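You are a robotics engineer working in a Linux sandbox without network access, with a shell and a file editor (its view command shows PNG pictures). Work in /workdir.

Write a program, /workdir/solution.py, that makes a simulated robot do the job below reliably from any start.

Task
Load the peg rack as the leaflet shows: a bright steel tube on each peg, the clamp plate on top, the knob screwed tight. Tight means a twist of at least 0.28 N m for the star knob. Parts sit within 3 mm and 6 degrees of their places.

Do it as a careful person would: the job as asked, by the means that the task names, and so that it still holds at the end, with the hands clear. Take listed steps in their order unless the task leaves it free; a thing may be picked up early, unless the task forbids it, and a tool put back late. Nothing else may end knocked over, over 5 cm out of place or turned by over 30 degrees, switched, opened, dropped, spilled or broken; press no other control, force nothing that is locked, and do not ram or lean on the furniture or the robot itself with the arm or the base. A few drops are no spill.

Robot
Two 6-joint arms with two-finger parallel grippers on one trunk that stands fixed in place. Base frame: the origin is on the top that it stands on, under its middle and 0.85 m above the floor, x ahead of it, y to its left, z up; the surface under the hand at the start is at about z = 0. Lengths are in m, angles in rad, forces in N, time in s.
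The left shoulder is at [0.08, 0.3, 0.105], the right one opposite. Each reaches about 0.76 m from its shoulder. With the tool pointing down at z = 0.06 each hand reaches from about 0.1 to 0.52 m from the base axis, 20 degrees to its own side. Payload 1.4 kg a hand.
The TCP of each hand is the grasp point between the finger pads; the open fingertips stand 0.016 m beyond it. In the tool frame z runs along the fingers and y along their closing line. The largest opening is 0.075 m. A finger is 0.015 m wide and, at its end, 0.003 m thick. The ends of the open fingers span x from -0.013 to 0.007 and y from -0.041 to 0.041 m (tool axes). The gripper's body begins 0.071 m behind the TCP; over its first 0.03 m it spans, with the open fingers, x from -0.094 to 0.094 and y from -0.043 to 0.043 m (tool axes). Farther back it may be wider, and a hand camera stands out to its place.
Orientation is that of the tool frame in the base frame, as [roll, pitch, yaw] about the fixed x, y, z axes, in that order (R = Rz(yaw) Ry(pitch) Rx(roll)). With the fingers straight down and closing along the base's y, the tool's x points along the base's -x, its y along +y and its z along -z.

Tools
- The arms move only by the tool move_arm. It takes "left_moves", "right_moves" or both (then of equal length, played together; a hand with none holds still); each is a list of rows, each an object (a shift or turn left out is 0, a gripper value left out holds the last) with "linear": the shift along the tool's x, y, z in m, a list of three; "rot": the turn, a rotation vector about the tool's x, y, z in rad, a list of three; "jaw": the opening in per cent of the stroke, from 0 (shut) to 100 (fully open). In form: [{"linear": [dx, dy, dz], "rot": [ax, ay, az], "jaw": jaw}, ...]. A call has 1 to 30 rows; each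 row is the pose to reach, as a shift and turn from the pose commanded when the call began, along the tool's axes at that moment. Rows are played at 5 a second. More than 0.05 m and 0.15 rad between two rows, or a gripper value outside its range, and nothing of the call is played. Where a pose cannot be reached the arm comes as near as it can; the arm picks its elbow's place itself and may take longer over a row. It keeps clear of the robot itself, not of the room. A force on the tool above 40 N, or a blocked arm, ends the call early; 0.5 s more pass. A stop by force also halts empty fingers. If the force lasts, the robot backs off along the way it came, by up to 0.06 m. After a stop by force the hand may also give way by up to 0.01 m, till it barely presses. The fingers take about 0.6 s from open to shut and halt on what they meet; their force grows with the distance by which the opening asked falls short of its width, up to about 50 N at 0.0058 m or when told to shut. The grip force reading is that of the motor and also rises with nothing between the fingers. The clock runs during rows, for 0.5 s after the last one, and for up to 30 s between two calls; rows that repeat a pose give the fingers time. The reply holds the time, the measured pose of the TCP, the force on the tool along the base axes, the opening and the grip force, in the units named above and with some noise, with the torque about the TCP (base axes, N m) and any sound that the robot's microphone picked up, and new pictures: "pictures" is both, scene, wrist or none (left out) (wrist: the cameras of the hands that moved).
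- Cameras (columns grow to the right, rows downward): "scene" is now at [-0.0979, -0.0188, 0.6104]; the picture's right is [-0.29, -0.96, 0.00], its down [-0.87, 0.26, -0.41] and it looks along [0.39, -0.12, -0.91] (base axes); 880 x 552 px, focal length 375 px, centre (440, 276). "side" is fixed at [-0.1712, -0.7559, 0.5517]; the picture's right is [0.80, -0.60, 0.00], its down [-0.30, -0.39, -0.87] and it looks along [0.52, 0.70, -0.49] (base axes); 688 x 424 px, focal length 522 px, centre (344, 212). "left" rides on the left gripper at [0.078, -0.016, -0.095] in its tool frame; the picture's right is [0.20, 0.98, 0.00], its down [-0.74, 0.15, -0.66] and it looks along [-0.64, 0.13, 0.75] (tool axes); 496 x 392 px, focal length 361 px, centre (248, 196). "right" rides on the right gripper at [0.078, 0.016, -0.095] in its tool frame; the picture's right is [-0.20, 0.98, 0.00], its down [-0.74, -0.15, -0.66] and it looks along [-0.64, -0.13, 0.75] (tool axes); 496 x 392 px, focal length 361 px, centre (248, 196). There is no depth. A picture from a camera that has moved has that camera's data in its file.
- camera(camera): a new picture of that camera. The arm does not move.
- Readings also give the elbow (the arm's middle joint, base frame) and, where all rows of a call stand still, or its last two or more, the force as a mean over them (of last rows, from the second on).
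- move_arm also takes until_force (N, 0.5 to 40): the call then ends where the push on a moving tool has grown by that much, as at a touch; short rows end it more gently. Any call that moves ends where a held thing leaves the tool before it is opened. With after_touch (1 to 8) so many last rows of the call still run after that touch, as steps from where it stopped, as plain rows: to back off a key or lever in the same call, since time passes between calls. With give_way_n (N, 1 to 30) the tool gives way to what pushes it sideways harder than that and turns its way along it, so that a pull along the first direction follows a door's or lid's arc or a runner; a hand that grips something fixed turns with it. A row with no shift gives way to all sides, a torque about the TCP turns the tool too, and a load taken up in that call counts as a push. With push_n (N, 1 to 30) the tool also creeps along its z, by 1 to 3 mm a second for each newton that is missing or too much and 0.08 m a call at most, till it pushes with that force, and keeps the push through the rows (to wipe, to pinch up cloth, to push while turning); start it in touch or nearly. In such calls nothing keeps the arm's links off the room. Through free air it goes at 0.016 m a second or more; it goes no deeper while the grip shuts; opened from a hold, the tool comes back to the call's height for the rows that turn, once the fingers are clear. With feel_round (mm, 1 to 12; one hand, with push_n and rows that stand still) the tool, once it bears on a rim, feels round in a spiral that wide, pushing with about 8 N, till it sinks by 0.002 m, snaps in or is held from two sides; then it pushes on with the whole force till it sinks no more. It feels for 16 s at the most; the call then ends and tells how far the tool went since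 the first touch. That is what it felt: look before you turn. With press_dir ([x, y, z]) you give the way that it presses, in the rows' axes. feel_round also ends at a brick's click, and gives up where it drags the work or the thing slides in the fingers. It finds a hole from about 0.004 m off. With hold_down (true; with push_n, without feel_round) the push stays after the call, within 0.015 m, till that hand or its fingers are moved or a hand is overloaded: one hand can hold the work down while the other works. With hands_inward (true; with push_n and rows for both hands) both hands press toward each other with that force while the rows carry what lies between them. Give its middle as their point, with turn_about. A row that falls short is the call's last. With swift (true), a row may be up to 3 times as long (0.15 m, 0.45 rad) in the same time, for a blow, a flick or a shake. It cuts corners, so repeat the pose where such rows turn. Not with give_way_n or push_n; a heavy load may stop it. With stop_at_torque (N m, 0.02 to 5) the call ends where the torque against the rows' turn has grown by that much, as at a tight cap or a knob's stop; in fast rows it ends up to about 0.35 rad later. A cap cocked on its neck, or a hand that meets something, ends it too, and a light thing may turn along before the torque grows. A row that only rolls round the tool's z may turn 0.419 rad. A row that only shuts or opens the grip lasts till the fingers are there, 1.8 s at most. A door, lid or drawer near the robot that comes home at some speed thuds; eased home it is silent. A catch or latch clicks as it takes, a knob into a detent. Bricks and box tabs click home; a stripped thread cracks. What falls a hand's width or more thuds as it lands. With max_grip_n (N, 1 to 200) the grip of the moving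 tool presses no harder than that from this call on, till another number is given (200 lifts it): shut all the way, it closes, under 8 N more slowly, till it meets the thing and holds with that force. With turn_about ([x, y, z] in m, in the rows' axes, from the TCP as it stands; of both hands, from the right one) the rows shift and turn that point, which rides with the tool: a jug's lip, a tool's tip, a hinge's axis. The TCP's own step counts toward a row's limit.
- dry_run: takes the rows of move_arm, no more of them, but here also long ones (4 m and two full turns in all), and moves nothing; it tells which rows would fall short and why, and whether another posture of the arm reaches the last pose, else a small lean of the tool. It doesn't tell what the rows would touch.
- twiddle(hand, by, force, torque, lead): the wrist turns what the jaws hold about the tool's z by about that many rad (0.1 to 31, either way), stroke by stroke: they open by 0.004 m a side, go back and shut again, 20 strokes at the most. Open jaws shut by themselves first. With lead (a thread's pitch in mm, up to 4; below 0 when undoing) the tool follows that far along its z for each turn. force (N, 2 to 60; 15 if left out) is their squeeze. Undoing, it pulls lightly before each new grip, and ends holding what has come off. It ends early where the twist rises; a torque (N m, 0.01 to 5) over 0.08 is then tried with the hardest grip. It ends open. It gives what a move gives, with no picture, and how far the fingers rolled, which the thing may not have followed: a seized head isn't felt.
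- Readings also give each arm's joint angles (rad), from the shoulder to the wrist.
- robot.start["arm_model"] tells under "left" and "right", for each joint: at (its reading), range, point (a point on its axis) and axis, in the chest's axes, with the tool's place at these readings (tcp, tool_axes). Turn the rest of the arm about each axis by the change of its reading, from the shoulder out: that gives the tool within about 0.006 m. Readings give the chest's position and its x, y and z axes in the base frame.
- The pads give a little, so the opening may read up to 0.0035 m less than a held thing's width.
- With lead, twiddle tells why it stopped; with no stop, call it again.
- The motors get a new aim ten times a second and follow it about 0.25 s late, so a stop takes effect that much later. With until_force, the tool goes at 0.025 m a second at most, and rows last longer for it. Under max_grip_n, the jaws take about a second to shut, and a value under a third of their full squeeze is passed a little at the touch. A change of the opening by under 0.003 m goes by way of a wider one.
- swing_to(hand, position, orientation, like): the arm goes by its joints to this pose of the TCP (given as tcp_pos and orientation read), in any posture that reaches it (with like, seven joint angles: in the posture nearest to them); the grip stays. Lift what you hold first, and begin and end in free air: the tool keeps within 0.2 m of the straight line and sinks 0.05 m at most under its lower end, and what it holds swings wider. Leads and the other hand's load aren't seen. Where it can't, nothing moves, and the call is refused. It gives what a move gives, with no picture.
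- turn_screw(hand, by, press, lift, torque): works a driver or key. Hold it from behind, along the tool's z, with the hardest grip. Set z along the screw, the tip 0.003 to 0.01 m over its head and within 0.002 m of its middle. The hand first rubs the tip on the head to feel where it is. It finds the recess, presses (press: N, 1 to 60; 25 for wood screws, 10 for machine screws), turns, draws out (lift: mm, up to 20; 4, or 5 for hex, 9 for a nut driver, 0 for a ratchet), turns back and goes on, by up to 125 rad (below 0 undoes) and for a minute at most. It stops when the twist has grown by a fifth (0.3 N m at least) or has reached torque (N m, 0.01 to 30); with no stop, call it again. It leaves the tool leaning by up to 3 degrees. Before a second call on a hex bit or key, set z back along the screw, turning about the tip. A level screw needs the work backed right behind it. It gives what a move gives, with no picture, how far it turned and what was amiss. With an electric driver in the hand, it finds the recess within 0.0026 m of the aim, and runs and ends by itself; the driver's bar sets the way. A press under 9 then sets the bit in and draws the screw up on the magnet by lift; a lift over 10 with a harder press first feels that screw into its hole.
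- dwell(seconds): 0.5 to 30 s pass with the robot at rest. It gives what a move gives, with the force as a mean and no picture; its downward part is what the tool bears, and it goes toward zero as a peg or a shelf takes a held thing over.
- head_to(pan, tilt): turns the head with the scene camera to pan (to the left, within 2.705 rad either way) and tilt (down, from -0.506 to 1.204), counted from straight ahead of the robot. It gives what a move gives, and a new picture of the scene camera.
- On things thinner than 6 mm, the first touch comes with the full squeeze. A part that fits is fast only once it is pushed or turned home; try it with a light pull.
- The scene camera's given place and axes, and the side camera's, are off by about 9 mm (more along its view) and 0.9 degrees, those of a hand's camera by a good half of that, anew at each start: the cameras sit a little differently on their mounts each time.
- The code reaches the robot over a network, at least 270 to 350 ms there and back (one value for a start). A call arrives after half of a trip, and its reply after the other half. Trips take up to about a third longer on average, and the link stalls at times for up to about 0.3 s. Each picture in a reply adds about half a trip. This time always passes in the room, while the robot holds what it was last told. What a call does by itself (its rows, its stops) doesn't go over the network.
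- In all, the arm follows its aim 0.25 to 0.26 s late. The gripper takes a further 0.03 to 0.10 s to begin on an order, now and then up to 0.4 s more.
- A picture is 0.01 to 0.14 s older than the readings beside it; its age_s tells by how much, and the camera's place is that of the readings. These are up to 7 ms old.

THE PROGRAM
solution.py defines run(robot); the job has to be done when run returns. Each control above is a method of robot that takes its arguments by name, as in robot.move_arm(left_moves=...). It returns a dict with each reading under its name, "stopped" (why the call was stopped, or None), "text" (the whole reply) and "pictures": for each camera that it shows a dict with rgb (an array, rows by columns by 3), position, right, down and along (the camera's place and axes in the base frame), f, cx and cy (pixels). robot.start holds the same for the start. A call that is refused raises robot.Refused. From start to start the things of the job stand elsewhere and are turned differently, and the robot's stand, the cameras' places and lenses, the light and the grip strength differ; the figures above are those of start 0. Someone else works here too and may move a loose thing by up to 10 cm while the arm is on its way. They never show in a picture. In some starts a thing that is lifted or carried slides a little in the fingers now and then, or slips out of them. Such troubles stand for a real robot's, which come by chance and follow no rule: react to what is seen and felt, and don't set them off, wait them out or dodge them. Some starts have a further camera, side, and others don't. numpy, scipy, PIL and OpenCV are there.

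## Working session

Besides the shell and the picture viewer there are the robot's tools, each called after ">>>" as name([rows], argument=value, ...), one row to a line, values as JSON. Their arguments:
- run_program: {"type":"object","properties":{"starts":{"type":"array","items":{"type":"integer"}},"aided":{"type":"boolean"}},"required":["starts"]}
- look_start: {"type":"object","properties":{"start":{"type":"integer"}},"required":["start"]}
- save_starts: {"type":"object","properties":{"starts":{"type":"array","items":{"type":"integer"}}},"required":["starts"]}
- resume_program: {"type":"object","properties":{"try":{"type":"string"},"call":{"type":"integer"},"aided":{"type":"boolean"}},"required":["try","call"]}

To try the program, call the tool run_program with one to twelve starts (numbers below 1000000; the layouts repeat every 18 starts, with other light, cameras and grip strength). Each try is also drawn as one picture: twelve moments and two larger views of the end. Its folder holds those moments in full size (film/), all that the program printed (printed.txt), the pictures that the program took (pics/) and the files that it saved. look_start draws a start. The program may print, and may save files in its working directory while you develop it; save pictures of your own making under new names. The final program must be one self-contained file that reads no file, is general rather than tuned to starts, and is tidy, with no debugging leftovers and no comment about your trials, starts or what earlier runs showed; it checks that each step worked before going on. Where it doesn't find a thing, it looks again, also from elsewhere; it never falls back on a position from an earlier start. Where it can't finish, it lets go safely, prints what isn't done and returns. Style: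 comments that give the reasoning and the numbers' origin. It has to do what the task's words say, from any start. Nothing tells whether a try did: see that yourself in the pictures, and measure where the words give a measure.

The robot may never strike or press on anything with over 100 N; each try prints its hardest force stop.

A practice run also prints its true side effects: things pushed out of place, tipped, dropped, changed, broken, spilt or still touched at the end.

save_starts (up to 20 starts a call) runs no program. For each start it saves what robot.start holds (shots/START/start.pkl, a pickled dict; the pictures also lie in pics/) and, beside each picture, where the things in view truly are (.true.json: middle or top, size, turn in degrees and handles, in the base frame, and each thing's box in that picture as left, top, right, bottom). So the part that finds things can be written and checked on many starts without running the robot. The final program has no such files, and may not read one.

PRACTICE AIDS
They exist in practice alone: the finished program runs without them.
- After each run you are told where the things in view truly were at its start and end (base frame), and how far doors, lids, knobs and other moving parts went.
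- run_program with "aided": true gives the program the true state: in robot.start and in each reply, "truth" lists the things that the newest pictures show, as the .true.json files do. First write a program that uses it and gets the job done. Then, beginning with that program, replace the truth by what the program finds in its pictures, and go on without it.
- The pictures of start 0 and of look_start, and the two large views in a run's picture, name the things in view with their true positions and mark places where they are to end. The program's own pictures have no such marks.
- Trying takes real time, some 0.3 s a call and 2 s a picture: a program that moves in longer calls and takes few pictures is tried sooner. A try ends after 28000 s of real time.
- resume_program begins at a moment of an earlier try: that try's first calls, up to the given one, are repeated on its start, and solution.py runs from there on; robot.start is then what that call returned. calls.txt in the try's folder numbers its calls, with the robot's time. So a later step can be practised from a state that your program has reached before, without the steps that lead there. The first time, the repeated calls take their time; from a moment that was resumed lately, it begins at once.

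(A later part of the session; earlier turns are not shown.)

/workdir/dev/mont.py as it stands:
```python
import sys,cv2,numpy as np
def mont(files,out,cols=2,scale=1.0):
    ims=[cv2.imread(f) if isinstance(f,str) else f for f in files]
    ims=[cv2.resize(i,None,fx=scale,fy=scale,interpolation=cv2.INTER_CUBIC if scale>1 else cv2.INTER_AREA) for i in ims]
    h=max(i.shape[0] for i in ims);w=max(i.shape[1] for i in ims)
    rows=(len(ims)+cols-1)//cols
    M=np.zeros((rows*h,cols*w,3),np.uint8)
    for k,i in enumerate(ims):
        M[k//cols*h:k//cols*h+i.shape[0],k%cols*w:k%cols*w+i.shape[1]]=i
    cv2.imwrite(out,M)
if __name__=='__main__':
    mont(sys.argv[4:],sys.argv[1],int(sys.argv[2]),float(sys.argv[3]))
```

View /workdir/v/a.png

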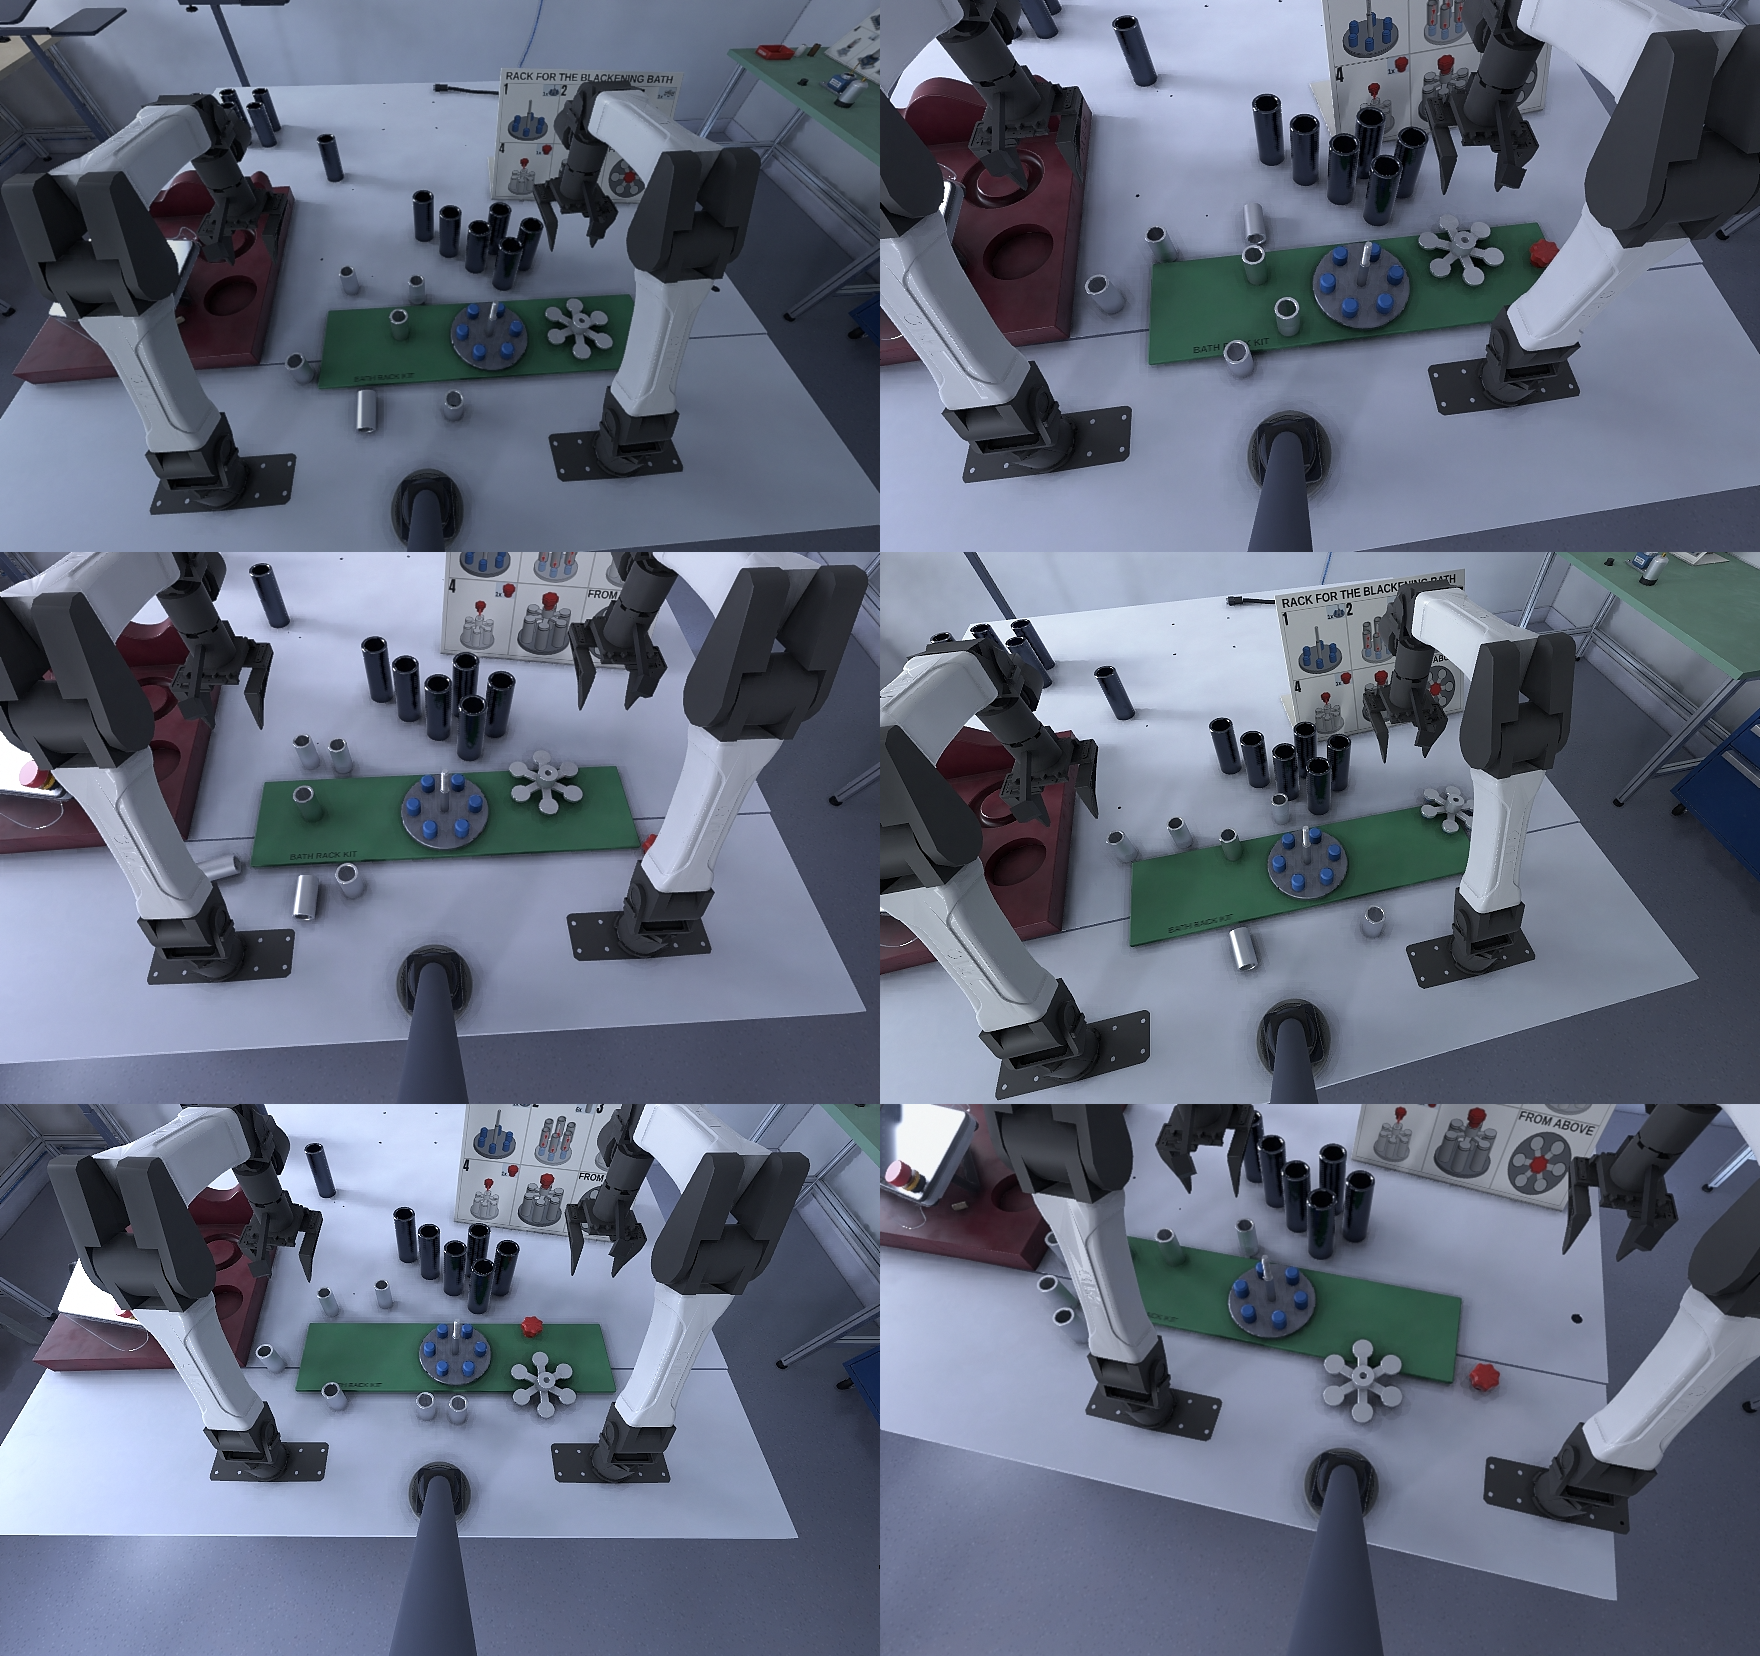

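View /workdir/v/b.png

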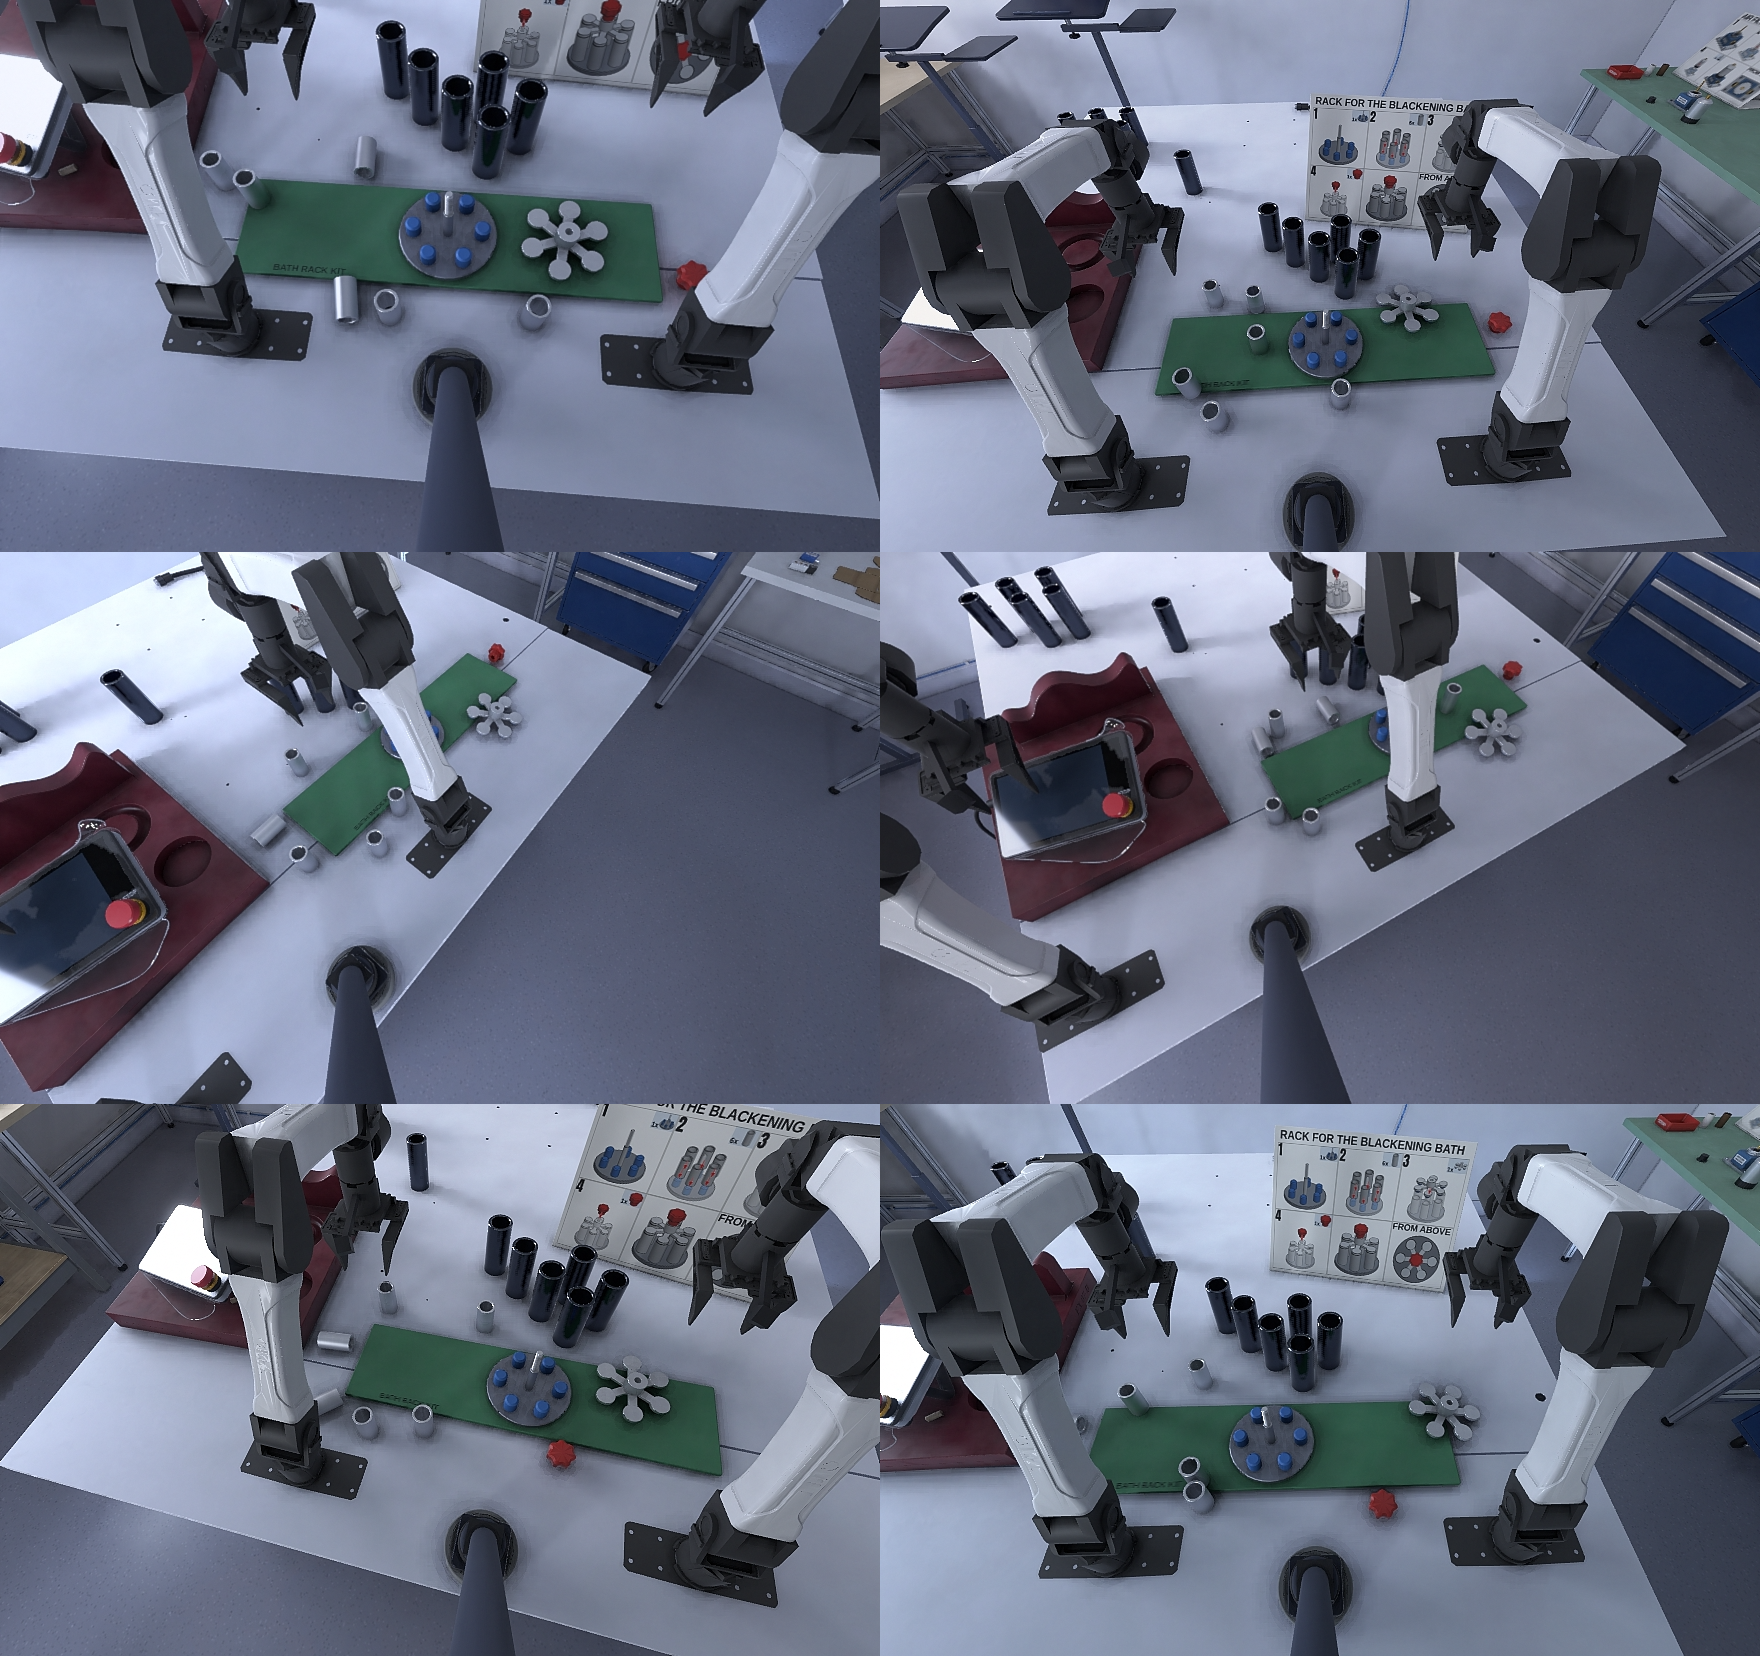

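View /workdir/v/c.png

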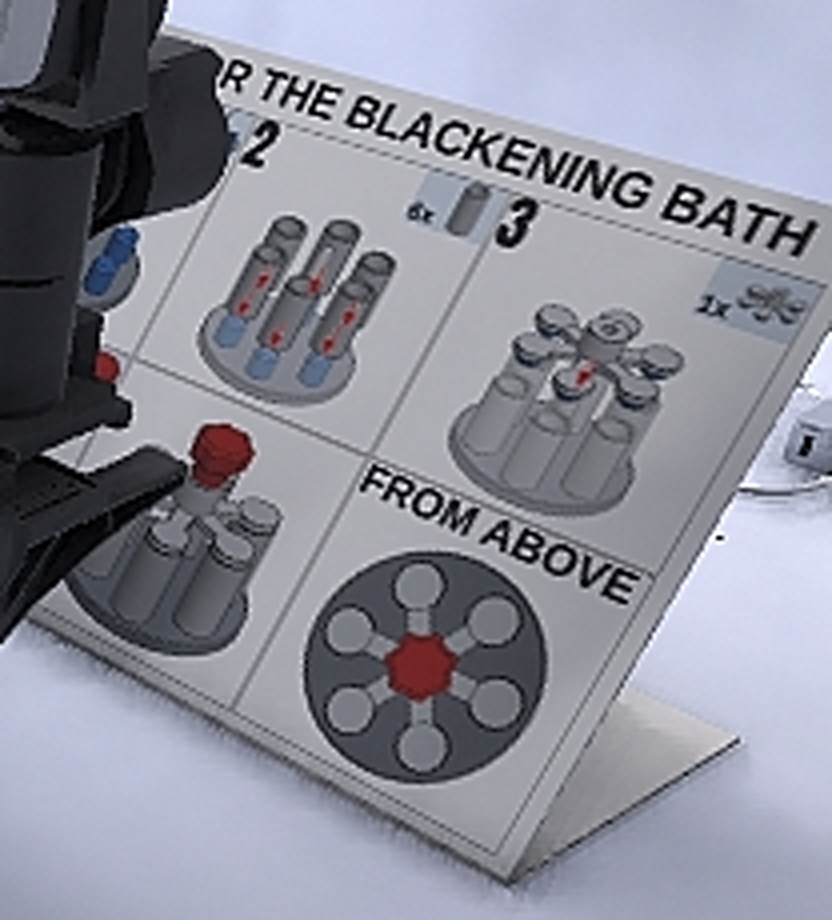

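```bash
cd /workdir; python3 - <<'E'
import json,glob,pickle
seen={}
for s in range(18):
    for f in sorted(glob.glob(f'shots/{s}/pics/*.true.json')):
        for x in json.load(open(f))['things']:
            if x['name'] in('peg rack',): print(s,x); break
        else: continue
        break
for s in range(18):
    for f in sorted(glob.glob(f'shots/{s}/pics/*.true.json')):
        for x in json.load(open(f))['things']:
            if x['name'] not in seen: seen[x['name']]=(s,x)
for k,v in seen.items(): print(v)
E
```

```text
2 {'name': 'peg rack', 'centre': [0.225, -0.13, 0.069], 'size': [0.144, 0.144, 0.114], 'yaw': -90.0, 'tilt': 0, 'foot_top_z': [0.012, 0.126]}
3 {'name': 'peg rack', 'centre': [0.275, -0.03, 0.069], 'size': [0.144, 0.144, 0.114], 'yaw': -90.0, 'tilt': 0, 'foot_top_z': [0.012, 0.126]}
4 {'name': 'peg rack', 'centre': [0.275, -0.08, 0.069], 'size': [0.144, 0.144, 0.114], 'yaw': -90.0, 'tilt': 0, 'foot_top_z': [0.012, 0.126]}
6 {'name': 'peg rack', 'centre': [0.275, 0.17, 0.069], 'size': [0.144, 0.144, 0.114], 'yaw': -90.0, 'tilt': 0, 'foot_top_z': [0.012, 0.126]}
14 {'name': 'peg rack', 'centre': [0.225, 0.07, 0.069], 'size': [0.144, 0.144, 0.114], 'yaw': -90.0, 'tilt': 0, 'foot_top_z': [0.012, 0.126]}
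15 {'name': 'peg rack', 'centre': [0.275, -0.08, 0.069], 'size': [0.144, 0.144, 0.114], 'yaw': -90.0, 'tilt': 0, 'foot_top_z': [0.012, 0.126]}
16 {'name': 'peg rack', 'centre': [0.275, -0.03, 0.069], 'size': [0.144, 0.144, 0.114], 'yaw': -90.0, 'tilt': 0, 'foot_top_z': [0.012, 0.126]}
(0, {'name': 'bright tube', 'centre': [0.406, 0.294, 0.016], 'size': [0.031, 0.031, 0.06], 'yaw': 98.0, 'tilt': 90, 'foot_top_z': [-0.006, 0.038], 'box': [223, 15, 288, 141]})
(0, {'name': 'clamp plate', 'centre': [0.275, -0.2, 0.031], 'size': [0.131, 0.117, 0.038], 'yaw': -70.0, 'tilt': 0, 'foot_top_z': [0.012, 0.05]})
(0, {'name': 'star knob', 'centre': [0.163, -0.373, 0.016], 'size': [0.042, 0.041, 0.032], 'yaw': 125.0, 'tilt': 0, 'foot_top_z': [0.0, 0.032]})
(0, {'name': 'black cylinder', 'centre': [0.461, -0.136, 0.059], 'size': [0.047, 0.047, 0.118], 'yaw': 58.0, 'tilt': 0, 'foot_top_z': [0.0, 0.118]})
(0, {'name': 'wooden dowel', 'centre': [0.323, 0.54, 0.049], 'size': [0.022, 0.01, 0.01], 'yaw': -55.0, 'tilt': 0, 'foot_top_z': [0.044, 0.054]})
(0, {'name': 'emergency stop button', 'centre': [0.287, 0.536, 0.145], 'handles': [[0.287, 0.537, 0.146]], 'moves': 'slides', 'axis': [0.24, -0.28, -0.93], 'now': 0.0, 'shut_open': [0.0, 0.005]})
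(1, {'name': 'loose back film margin', 'centre': [0.423, 0.401, 0.169], 'moves': 'turns', 'axis': [-0.29, -0.93, 0.21], 'pivot': [0.435, 0.448, 0.15], 'now': -0.0, 'shut_open': [-100.0, 100.0]})
(1, {'name': 'teach pendant', 'centre': [0.379, 0.522, 0.101], 'size': [0.288, 0.222, 0.126], 'yaw': -90.0, 'tilt': 1, 'foot_top_z': [0.035, 0.166], 'box': [479, 261, 496, 325]})
(2, {'name': 'peg rack', 'centre': [0.225, -0.13, 0.069], 'size': [0.144, 0.144, 0.114], 'yaw': -90.0, 'tilt': 0, 'foot_top_z': [0.012, 0.126]})
(2, {'name': 'green kit board', 'centre': [0.225, -0.13, 0.006], 'size': [0.62, 0.16, 0.012], 'yaw': -90.0, 'tilt': 0, 'foot_top_z': [0.0, 0.012]})
(2, {'name': 'red fixture board', 'centre': [0.428, 0.494, 0.072], 'size': [0.386, 0.465, 0.144], 'yaw': -88.0, 'tilt': 0, 'foot_top_z': [0.0, 0.144], 'box': [209, 0, 496, 392]})
(7, {'name': 'bath rack leaflet', 'centre': [0.646, -0.218, 0.133], 'size': [0.42, 0.193, 0.265], 'yaw': -93.0, 'tilt': 0, 'foot_top_z': [0.0, 0.265]})
(9, {'name': 'loose front film margin', 'centre': [0.283, 0.211, 0.072], 'moves': 'turns', 'axis': [-0.29, -0.93, 0.21], 'pivot': [0.336, 0.348, 0.06], 'now': 0.1, 'shut_open': [-100.0, 100.0]})
```

>>> look_start(start=9)

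```text
time_s: 0.0
left_tcp_pos: [0.3964, 0.295, 0.1397]
left_orientation: [-3.129, 0.005, -3.133]
left_ft_force: [-0.9, -0.1, -0.3]
left_ft_torque: [0.03, 0.02, 0.01]
left_finger_gap: 0.0753
left_gripper_force: 0.0
left_joint angles: [0.007, 0.426, 0.0, 1.246, 1.463, 1.559, 0.016]
left_elbow: [0.1909, 0.3003, 0.3437]
right_tcp_pos: [0.3984, -0.2941, 0.1248]
right_orientation: [3.131, -0.009, 3.14]
right_ft_force: [0.2, 0.0, 0.3]
right_ft_torque: [0.0, -0.03, 0.0]
right_finger_gap: 0.0751
right_gripper_force: 0.0
right_joint angles: [0.01, 0.443, 0.0, 1.285, 1.422, 1.56, 0.012]
right_elbow: [0.1917, -0.2988, 0.3456]
chest position: [-0.0, 0.0001, 0.105]
chest axes: [[1.0, 0.0, 0.0], [0.0, 1.0, 0.0], [0.0, 0.0, 1.0]]
head pan, tilt: [-0.876, 1.103]
pictures: runs/002_start9/pics/000_scene.png, runs/002_start9/pics/000_right.png, runs/002_start9/pics/000_left.png, runs/002_start9/pics/000_side.png
```

```bash
cd /workdir; python3 dev/mont.py v/a.png 2 1.3 shots/{9,10}/pics/000_side.png shots/{9,10}/pics/000_right.png
```

```text
(no output)
```

View /workdir/v/a.png

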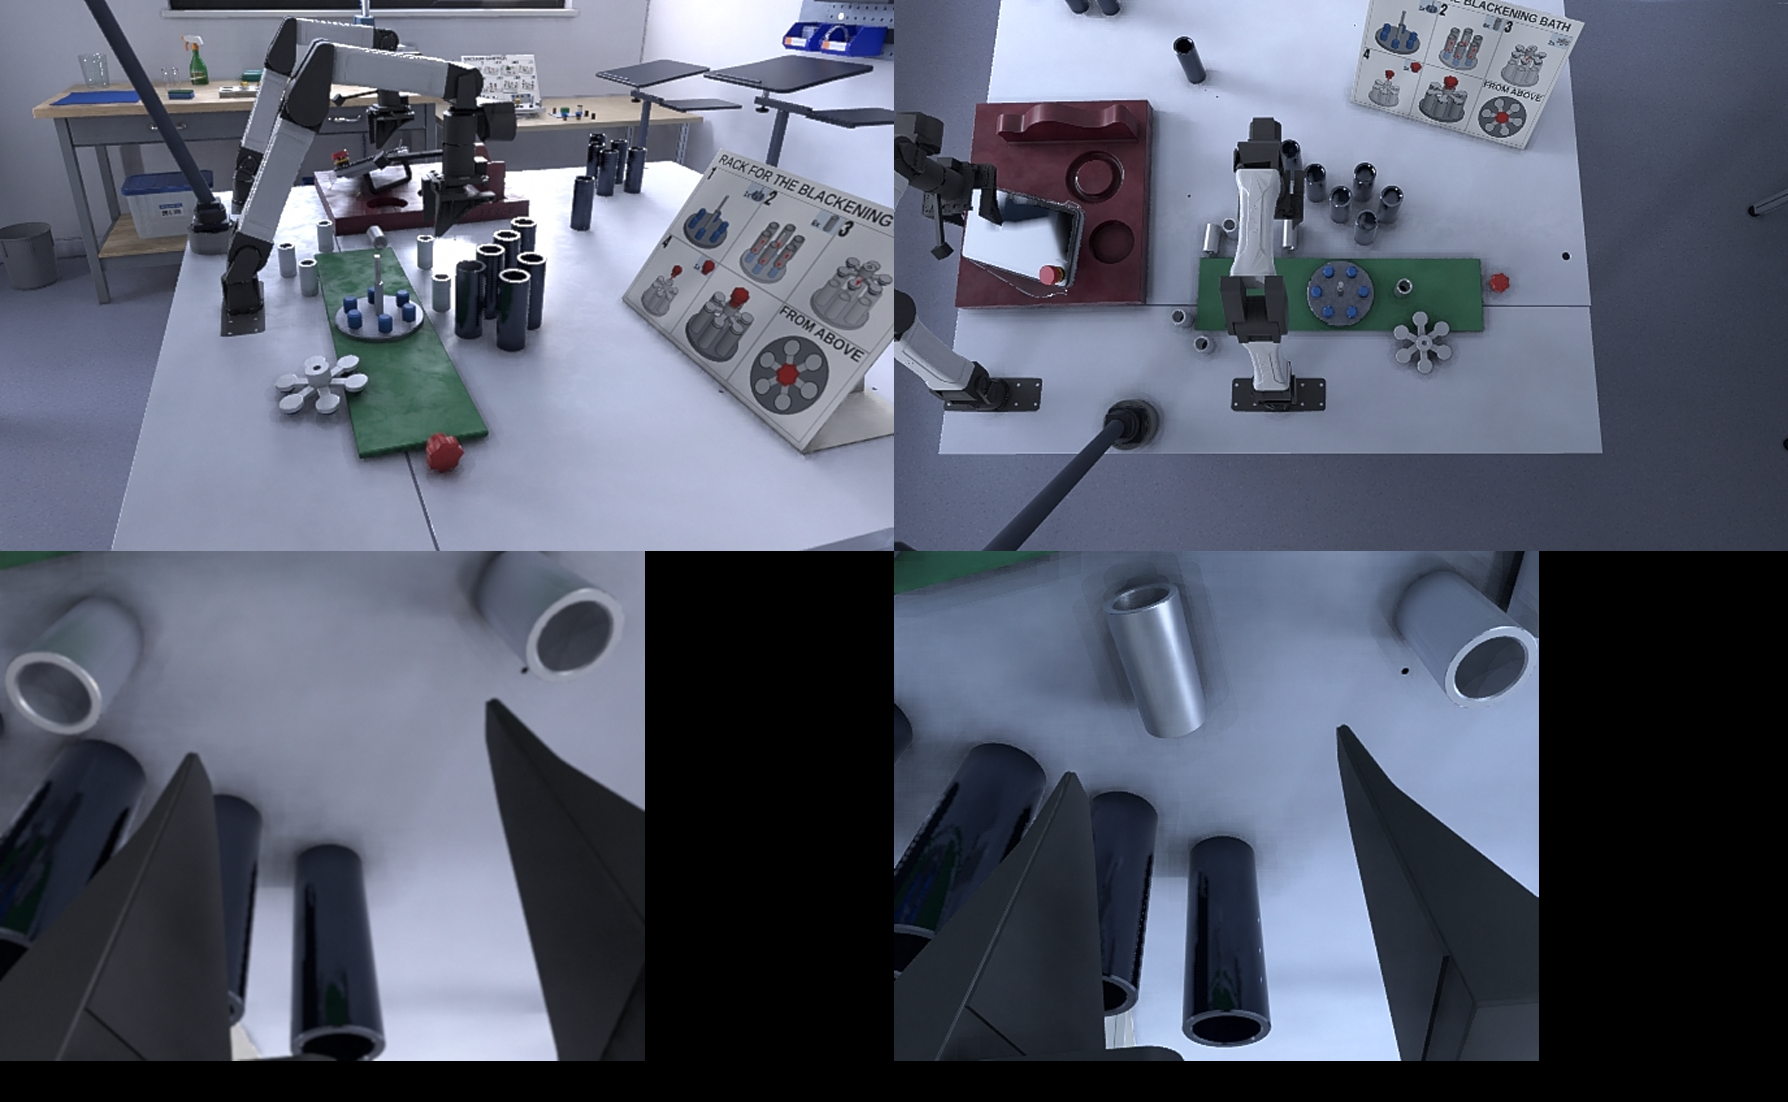

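```bash
cd /workdir; cat > dev/kin.py <<'E'
import numpy as np, cv2, pickle
from scipy.spatial.transform import Rotation as Rot
def rotv(v): return Rot.from_rotvec(v).as_matrix()
def logr(R): return Rot.from_matrix(R).as_rotvec()
def pose(p,R):
    T=np.eye(4);T[:3,:3]=R;T[:3,3]=p;return T
def rpy(a): return Rot.from_euler('xyz',a).as_matrix()
DOWN=np.diag([-1.,1.,-1.])
def Rz(a): return rotv([0,0,a])
def read(r,h): return pose(r[h+'_tcp_pos'],rpy(r[h+'_orientation']))
J=[0,1,3,4,5,6]
def fk(model,q,chest=(0,0,0.105)):
    T=np.eye(4)
    for k,j in enumerate(J):
        a=np.array(model['axis'][j]);a/=np.linalg.norm(a);p=np.array(model['point'][j])
        R=rotv(a*(q[k]-model['at'][j]))
        T=T@pose(p-R@p,R)
    U,_,V=np.linalg.svd(np.array(model['tool_axes']).T)
    return pose(chest,np.eye(3))@T@pose(model['tcp'],U@V)
E
python3 - <<'E'
import sys; sys.path.insert(0,'dev')
from kin import *
np.set_printoptions(precision=4,suppress=True)
for s in (0,2,5,9):
  d=pickle.load(open(f'shots/{s}/start.pkl','rb'))
  for h in('left','right'):
    m=d['arm_model'][h]
    q=np.array(d[h+'_joint angles'])[J]
    print(h,fk(m,q)[:3,3],d[h+'_tcp_pos'],logr(fk(m,q)[:3,:3].T@read(d,h)[:3,:3]))
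    q0=[0,0,0,0,np.pi/2,0]
    T=np.eye(4)
    for k,j in enumerate(J):
        a=np.array(m['axis'][j]);p=np.array(m['point'][j])
        if s==0: print('  ',k,T[:3,:3]@p+T[:3,3],T[:3,:3]@a)
        R=rotv(a*(q0[k]-m['at'][j]));T=T@pose(p-R@p,R)
    if s==0: print(fk(m,q0))
    P=d['pictures'][h];C=pose(P['position'],np.array([P['right'],P['down'],P['along']]).T)
    if s in(0,2): print((np.linalg.inv(read(d,h))@C)[:3])
E
```

```text
left [0.3973 0.294  0.1172] [0.3975, 0.2937, 0.1172] [ 0.001  -0.0005  0.0003]
   0 [ 0.06    0.3    -0.0409] [ 0.  0. -1.]
   1 [0.08 0.3  0.  ] [0.0001 1.     0.    ]
   2 [0.08  0.3   0.264] [0.0001 1.     0.    ]
   3 [0.02  0.3   0.509] [0.0001 1.     0.    ]
   4 [-0.0195  0.3     0.5829] [-1.      0.0001  0.0001]
   5 [0.02   0.3    0.6183] [-0.     -0.0001 -1.    ]
[[ 1.      0.0001 -0.0001  0.064 ]
 [-0.0001  1.      0.0001  0.3   ]
 [ 0.0001 -0.0001  1.      0.8542]
 [ 0.      0.      0.      1.    ]]
[[ 0.2035 -0.7399 -0.6412  0.0779]
 [ 0.9791  0.152   0.1354 -0.0155]
 [-0.0027 -0.6553  0.7554 -0.0951]]
right [ 0.3975 -0.2941  0.1247] [0.3978, -0.2941, 0.125] [ 0.     -0.0027 -0.0004]
   0 [ 0.06   -0.3    -0.0409] [0. 0. 1.]
   1 [ 0.08 -0.3   0.  ] [-0.  1.  0.]
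   2 [ 0.08  -0.3    0.264] [-0.  1.  0.]
   3 [ 0.02   -0.3     0.5091] [-0.  1.  0.]
   4 [-0.0195 -0.3     0.5831] [ 1.      0.     -0.0002]
   5 [ 0.0201 -0.3     0.6184] [ 0.0003 -0.      1.    ]
[[ 1.      0.0001  0.0001  0.064 ]
 [-0.0001  1.      0.     -0.2999]
 [-0.0001 -0.      1.      0.8545]
 [ 0.      0.      0.      1.    ]]
[[-0.2018 -0.7401 -0.6415  0.0769]
 [ 0.9795 -0.153  -0.1316  0.0158]
 [-0.0007 -0.6548  0.7557 -0.0947]]
left [0.3983 0.2936 0.1193] [0.3984, 0.2933, 0.119] [-0.0001  0.0005  0.0005]
[[ 0.2014 -0.7387 -0.6433  0.0783]
 [ 0.9795  0.1523  0.132  -0.0167]
 [ 0.0005 -0.6566  0.7542 -0.0954]]
right [ 0.3054 -0.2947  0.1264] [0.3058, -0.2946, 0.1268] [ 0.0001 -0.0025 -0.0004]
[[-0.2029 -0.739  -0.6424  0.0786]
 [ 0.9792 -0.1527 -0.1336  0.0169]
 [ 0.0006 -0.6561  0.7547 -0.0946]]
left [0.3963 0.2943 0.1139] [0.3963, 0.2941, 0.114] [-0.0001  0.0005 -0.0016]
right [ 0.3985 -0.2946  0.1246] [0.3982, -0.295, 0.1246] [0.0022 0.0004 0.0007]
left [0.3965 0.2949 0.1398] [0.3964, 0.295, 0.1397] [0.0008 0.0015 0.0003]
right [ 0.3985 -0.2943  0.1246] [0.3984, -0.2941, 0.1248] [ 0.      0.0003 -0.0005]
```

```bash
cd /workdir; cat > dev/base0.py <<'E'
import numpy as np, cv2, pickle, time
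from scipy.spatial.transform import Rotation as Rot
np.set_printoptions(precision=4,suppress=True,linewidth=160)
def rotv(v): return Rot.from_rotvec(v).as_matrix()
def logr(R): return Rot.from_matrix(R).as_rotvec()
def pose(p,R):
    T=np.eye(4);T[:3,:3]=R;T[:3,3]=p;return T
inv=np.linalg.inv
def rpy(a): return Rot.from_euler('xyz',a).as_matrix()
DOWN=np.diag([-1.,1.,-1.])
def Rz(a): return rotv([0,0,a])
def Ry(a): return rotv([0,a,0])
def Rx(a): return rotv([a,0,0])
def read(r,h): return pose(r[h+'_tcp_pos'],rpy(r[h+'_orientation']))
SIDE={'left':1,'right':-1}
L1,L2,DL=0.264,np.hypot(.06,.245),np.arctan2(.06,.245)
LO=np.array([-2.58,-1.535,0.035,-1.535,-1.535,-2.059]);HI=np.array([2.58,2.059,3.054,1.535,1.535,2.059])
def fk(h,q):
    ph=q[1]+q[2]+q[3]
    r=.02+L1*np.sin(q[1])+L2*np.sin(q[1]+q[2]-DL)+.074*np.sin(ph)
    z=.105+L1*np.cos(q[1])+L2*np.cos(q[1]+q[2]-DL)+.074*np.cos(ph)
    R=Rz(q[0])@Ry(ph)@Rx(q[4])@Rz(q[5])
    return pose(np.array([.06+r*np.cos(q[0]),.3*SIDE[h]+r*np.sin(q[0]),z])+R@[.044,0,.166],R)
def ik(h,T):
    R=T[:3,:3];W=T[:3,3]-R@[.044,0,.166]-[.06,.3*SIDE[h],.105]
    q1=np.arctan2(W[1],W[0]);M=Rz(-q1)@R
    q5=-np.arcsin(M[1,2]);q6=np.arctan2(M[1,0],M[1,1]);ph=np.arctan2(M[0,2],M[2,2])%(2*np.pi)
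    r=np.hypot(W[0],W[1])-.02-.074*np.sin(ph);z=W[2]-.074*np.cos(ph)
    c=(r*r+z*z-L1*L1-L2*L2)/(2*L1*L2)
    if abs(c)>.985: return None
    e=np.arccos(c);q2=np.arctan2(r,z)-np.arctan2(L2*np.sin(e),L1+L2*c);q3=e+DL
    q=np.array([q1,q2,q3,ph-q2-q3,q5,q6])
    return q if np.all(q>LO+.02) and np.all(q<HI-.02) else None
def joints(r,h):
    a=r[h+'_joint angles'];s=-SIDE[h]
    return np.array([s*a[0],a[1],a[3],a[4],s*(a[5]-np.pi/2),s*a[6]])
def cam_in_tool(h):
    s=SIDE[h]
    R=np.array([[.2025*s,.9793,0],[-.7395,.1528*s,-.6555],[-.642,.1327*s,.7551]]).T
    U,_,V=np.linalg.svd(R)
    return pose([.078,-.0162*s,-.095],U@V)
class Bot:
    def __init__(s,robot):
        s.robot=robot;s.r=robot.start;s.log=[];s.cmd={h:read(s.r,h) for h in SIDE};s.keep('start',{},s.r)
    def keep(s,name,kw,r):
        s.r=r
        s.log.append((name,kw,r,{h:s.cmd[h].copy() for h in SIDE}))
        return r
    def save(s): pickle.dump(s.log,open('log.pkl','wb'))
    def call(s,name,**kw):
        return s.keep(name,kw,getattr(s.robot,name)(**kw))
    def swing(s,h,T):
        s.cmd[h]=T
        return s.call('swing_to',hand=h,position=T[:3,3].tolist(),orientation=Rot.from_matrix(T[:3,:3]).as_euler('xyz').tolist())
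    def rows(s,h,Ts,jaw=None,**kw):
        for i in range(0,len(Ts),30):
            rows=[]
            for T in Ts[i:i+30]:
                D=inv(s.cmd[h])@T;row={'linear':D[:3,3].tolist(),'rot':logr(D[:3,:3]).tolist()}
                if jaw is not None: row['jaw']=jaw
                rows.append(row)
            s.cmd[h]=T
            k=dict(kw)
            if i+30<len(Ts): k.pop('pictures',None)
            r=s.call('move_arm',**{h+'_moves':rows},**k)
            if r['stopped']: print('STOP',r['stopped']);break
        return r
    def jpath(s,h,qs,step=.04,turn=.12):
        q0=ik(h,s.cmd[h]);out=[]
        if q0 is None: q0=joints(s.r,h)
        for q in qs:
            n=1
            while True:
                Ts=[fk(h,q0+(q-q0)*k/n) for k in range(n+1)]
                if all(np.linalg.norm(a[:3,3]-b[:3,3])<step and np.linalg.norm(logr(a[:3,:3].T@b[:3,:3]))<turn for a,b in zip(Ts,Ts[1:])):break
                n+=1
            out+=Ts[1:];q0=q
        return out
    def lpath(s,h,T,step=.02,turn=.1):
        A=s.cmd[h];w=logr(A[:3,:3].T@T[:3,:3]);d=T[:3,3]-A[:3,3]
        n=int(max(np.linalg.norm(d)/step,np.linalg.norm(w)/turn))+1
        return [pose(A[:3,3]+d*k/n,A[:3,:3]@rotv(w*k/n)) for k in range(1,n+1)]
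E
cat > dev/ex1.py <<'E'
GP=np.array([[0,.045,.016],[0,-.045,.016],[.1,.04,-.07],[.1,-.04,-.07],[-.094,.05,-.07],[-.094,-.05,-.07]])
def low(T): return (GP@T[:3,:3].T+T[:3,3])[:,2].min()
def views(h,target,n,rng,zmin,dist):
    out=[]
    for _ in range(200000):
        R=rotv(np.r_[rng.normal(0,.4,2),0])@Rz(rng.uniform(-3.14,3.14))@DOWN
        C=cam_in_tool(h);d=rng.uniform(*dist)
        p=target-R@(C[:3,3]+C[:3,:3]@np.array([rng.uniform(-.1,.1),rng.uniform(-.33,-.12),1])*d)
        T=pose(p,R);q=ik(h,T)
        if q is None or low(T)<zmin or np.hypot(p[0]-.06,p[1]-.3*SIDE[h])<.2: continue
        out.append(q)
        if len(out)==n:break
    return sorted(out,key=lambda q:q[5])
def safe(b,h,q,zmin):
    q0=ik(h,b.cmd[h])
    for lift in np.arange(0,1,.05):
        m=(q0+q)/2-[0,lift/2,0,lift,0,0]
        Ts=b.jpath(h,[m,q])
        if min(low(T) for T in Ts)>zmin-.004: return Ts
    return None
def run(robot):
    b=Bot(robot);rng=np.random.default_rng(0)
    tr={x['name']:np.array(x['centre']) for x in robot.start['truth']}
    print(tr)
    rack=tr['peg rack']*[1,1,0]+[0,0,.04]
    for h in SIDE:
        b.swing(h,pose([.38,.3*SIDE[h],.22],Ry(-.4)@DOWN));print(b.r['text'])
    park={h:np.array([SIDE[h]*1.0,-.6,1.6,1.3,0,0]) for h in SIDE}
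    for h in SIDE: b.rows(h,b.jpath(h,[park[h]]))
    b.call('head_to',pan=0.,tilt=1.05)
    for h,tg,n,dist in(('right',rack,16,(.2,.3)),('right',tr['clamp plate'],6,(.2,.26)),('left',rack,16,(.2,.3))):
        for q in views(h,tg,n,rng,.145,dist):
            Ts=safe(b,h,q,.145)
            if Ts is None: continue
            r=b.rows(h,Ts+[Ts[-1]]*2,pictures='wrist')
            D=inv(b.cmd[h])@read(r,h)
            print(h,q,'dq',joints(r,h)-q,'dp',(read(r,h)-b.cmd[h])[:3,3]*1000,r[h+'_ft_force'])
        b.rows(h,safe(b,h,park[h],.145))
    b.save()
E
cat dev/base0.py dev/ex1.py > solution.py; python3 - <<'E'
import solution as S,numpy as np,pickle
d=pickle.load(open('shots/3/start.pkl','rb'))
for h in S.SIDE:
    print(S.joints(d,h),S.ik(h,S.read(d,h)),S.fk(h,S.joints(d,h))[:3,3],d[h+'_tcp_pos'])
    print(S.fk(h,np.array([S.SIDE[h]*1.0,-.6,1.6,1.3,0,0])))
    print(S.ik(h,S.pose([.38,.3*S.SIDE[h],.22],S.Ry(-.4)@S.DOWN)))
E
```

```text
[-0.01    0.433   1.323   1.391   0.0108 -0.014 ] [-0.0104  0.4332  1.324   1.3892  0.0107 -0.014 ] [0.3973 0.2942 0.1188] [0.3975, 0.2941, 0.1184]
[[-0.36   -0.8415  0.4029  0.165 ]
 [-0.5607  0.5403  0.6275  0.4635]
 [-0.7457  0.     -0.6663  0.313 ]
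 [ 0.      0.      0.      1.    ]]
[ 0.      0.0425  1.4061  1.293  -0.      0.    ]
[ 0.009   0.44    1.286   1.422  -0.0118  0.016 ] [ 0.0087  0.4406  1.2862  1.4236 -0.0117  0.0163] [ 0.3982 -0.2943  0.1256] [0.3978, -0.2944, 0.1254]
[[-0.36    0.8415  0.4029  0.165 ]
 [ 0.5607  0.5403 -0.6275 -0.4635]
 [-0.7457  0.     -0.6663  0.313 ]
 [ 0.      0.      0.      1.    ]]
[ 0.      0.0425  1.4061  1.293  -0.      0.    ]
```

>>> run_program(starts=[3], aided=true)

```text
start 3: the program ran to its end; ended at 140 s after 49 calls; force stops 0; side effects: none; picture: runs/003_start3/film.png
truly, at the start (base frame, m): bright tube middle [0.136, 0.185, 0.016], turned -92.0 degrees; bright tube middle [0.191, 0.327, 0.016], turned 14.0 degrees; bright tube middle [0.284, 0.188, 0.042], turned -152.0 degrees; bright tube middle [0.401, 0.205, 0.03], turned -139.0 degrees; bright tube middle [0.153, 0.117, 0.03], turned 20.0 degrees; bright tube middle [0.389, 0.145, 0.03], turned 4.0 degrees; clamp plate middle [0.318, -0.203, 0.031], turned 177.0 degrees; star knob middle [0.186, -0.358, 0.016], turned 135.0 degrees; black cylinder middle [0.461, -0.136, 0.059], turned 58.0 degrees; black cylinder middle [0.41, -0.083, 0.059], turned 21.0 degrees; black cylinder middle [0.512, -0.081, 0.059], turned 95.0 degrees; emergency stop button middle [0.287, 0.536, 0.145], slid to 0.0 (shut 0.0, open 0.005); black cylinder middle [0.563, 0.078, 0.059], turned -90.0 degrees; black cylinder middle [0.46, -0.03, 0.059], turned -16.0 degrees; black cylinder middle [0.509, 0.024, 0.059], turned -53.0 degrees; peg rack middle [0.275, -0.03, 0.069], turned -90.0 degrees
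truly, at the end (base frame, m): bright tube middle [0.136, 0.185, 0.016], turned -92.0 degrees; bright tube middle [0.191, 0.327, 0.016], turned 14.0 degrees; bright tube middle [0.284, 0.188, 0.042], turned -152.0 degrees; bright tube middle [0.401, 0.205, 0.03], turned -139.0 degrees; bright tube middle [0.153, 0.117, 0.03], turned 20.0 degrees; bright tube middle [0.389, 0.145, 0.03], turned 4.0 degrees; clamp plate middle [0.318, -0.203, 0.031], turned 177.0 degrees; star knob middle [0.186, -0.358, 0.016], turned 135.0 degrees; emergency stop button middle [0.287, 0.536, 0.145], slid to 0.0 (shut 0.0, open 0.005); loose back film margin middle [0.423, 0.501, 0.169], turned to -0.0 degrees (shut -100.0, open 100.0); loose front film margin middle [0.283, 0.611, 0.072], turned to 0.1 degrees (shut -100.0, open 100.0); wooden dowel middle [0.323, 0.54, 0.049], turned -55.0 degrees; teach pendant middle [0.379, 0.622, 0.101], turned -90.0 degrees
truly, parts that move: emergency stop button slides from 0 (shut) to 5 (open) mm: 0 at the start, 0 to 0 on the way, 0 at the end; loose front film margin turns from -100 (shut) to 100 (open) degrees: 0.1 at the start, 0.1 to 0.1 on the way, 0.1 at the end; loose back film margin turns from -100 (shut) to 100 (open) degrees: -0 at the start, -0 to -0 on the way, -0 at the end
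] [3.5, -0.2, 2.4]
left [-0.9272  0.1134  1.4808  1.3263  0.2098 -1.4515] dq [ 0.0052 -0.0124  0.0232 -0.0123 -0.009   0.0155] dp [ 0.8613  3.9237 -3.6643] [-3.2, 4.6, -5.6]
left [-1.3419  0.2573  1.3876  1.4363 -0.4693 -1.4462] dq [ 0.0069 -0.0163  0.0204 -0.0103  0.0151  0.0032] dp [-0.7977  2.7819 -0.9174] [-0.6, 7.7, -5.1]
left [-1.1519  0.2646  1.3262  1.3437 -0.2754 -1.3863] dq [-0.0071 -0.0166  0.0198  0.0163 -0.0128 -0.0137] dp [-3.7614  6.793  -0.3816] [-3.3, 7.0, -4.0]
left [-0.9698  0.1646  1.3125  1.3586  0.0205 -1.2622] dq [-0.0112  0.0174  0.0195 -0.0006 -0.0167 -0.0158] dp [ -1.6471  -0.2816 -11.8581] [-1.4, -1.4, -2.8]
left [-0.3125  0.1435  1.7976  1.1086  0.8349 -1.2158] dq [-0.0055  0.0175 -0.0156  0.0174 -0.0211 -0.0112] dp [ 1.3361 -0.6358 -4.3466] [4.8, -0.9, 3.5]
left [-0.7851  0.0662  1.4862  1.3014  0.2595 -0.4899] dq [ 0.0081  0.0138  0.0238 -0.0134  0.0123 -0.0131] dp [ 0.9077 -0.7166 -9.5842] [1.3, 0.7, -4.1]
left [-0.8925  0.0249  1.6051  1.3163  0.1269 -0.1932] dq [ 0.0075  0.0191 -0.0171 -0.0073  0.0079 -0.0148] dp [ 4.4666 -5.3676 -0.4436] [5.5, -3.7, 3.0]
left [-0.8246  0.0124  1.628   1.1558  0.2037  0.7269] dq [-0.0044  0.0156 -0.012   0.0152 -0.0079 -0.0079] dp [-0.4457 -0.2742 -2.0087] [3.4, -4.7, 3.5]
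left [-0.8769  0.311   1.2567  1.4346  0.1296  0.7488] dq [ 0.0059 -0.018   0.0263 -0.0176  0.0082 -0.0068] dp [-0.7847  1.7512 -1.3042] [-4.1, 5.6, -5.5]
left [-1.251   0.183   1.4761  1.2861 -0.2585  0.903 ] dq [ 0.007   0.018  -0.0101  0.0089  0.0163 -0.011 ] dp [-0.3069 -0.5203 -4.6234] [2.2, -5.9, 2.5]
left [-1.1699  0.2799  1.2427  1.4801 -0.2665  1.0584] dq [-0.0061 -0.0149  0.0213 -0.0121  0.0103 -0.0134] dp [-4.42    0.0025 -1.5834] [-3.5, 5.9, -5.8]
left [-0.9482  0.254   1.2449  1.4859 -0.0017  1.1808] dq [-0.0048  0.013   0.0191 -0.0149 -0.0105 -0.0078] dp [ 0.6767 -1.2244 -8.3643] [-0.7, -2.2, -2.4]
left [-1.3423  0.3173  1.3202  1.4973 -0.3705  1.4282] dq [ 0.0053 -0.0123 -0.0202 -0.0033  0.0143 -0.0132] dp [ 0.1518 -1.7793  6.4733] [1.0, 0.2, 3.1]
left [-0.9477  0.2594  1.2746  1.4347  0.0007  1.5246] dq [-0.0033  0.0166  0.0184  0.0153 -0.0109 -0.0076] dp [ -3.3883   4.803  -11.1661] [0.6, -0.5, -3.0]
left [-1.2338  0.3114  1.3602  1.4558 -0.3026  1.554 ] dq [ 0.0068 -0.0144 -0.0182 -0.0088  0.0184 -0.008 ] dp [ 0.8425 -3.0495  7.2798] [0.9, -1.1, 2.9]
left [-1.0852  0.298   1.3424  1.3852 -0.0698  1.6727] dq [-0.0038  0.      0.0016  0.0148 -0.0104 -0.0077] dp [-1.2612  3.239  -0.5695] [-1.2, -0.3, -0.3]
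```

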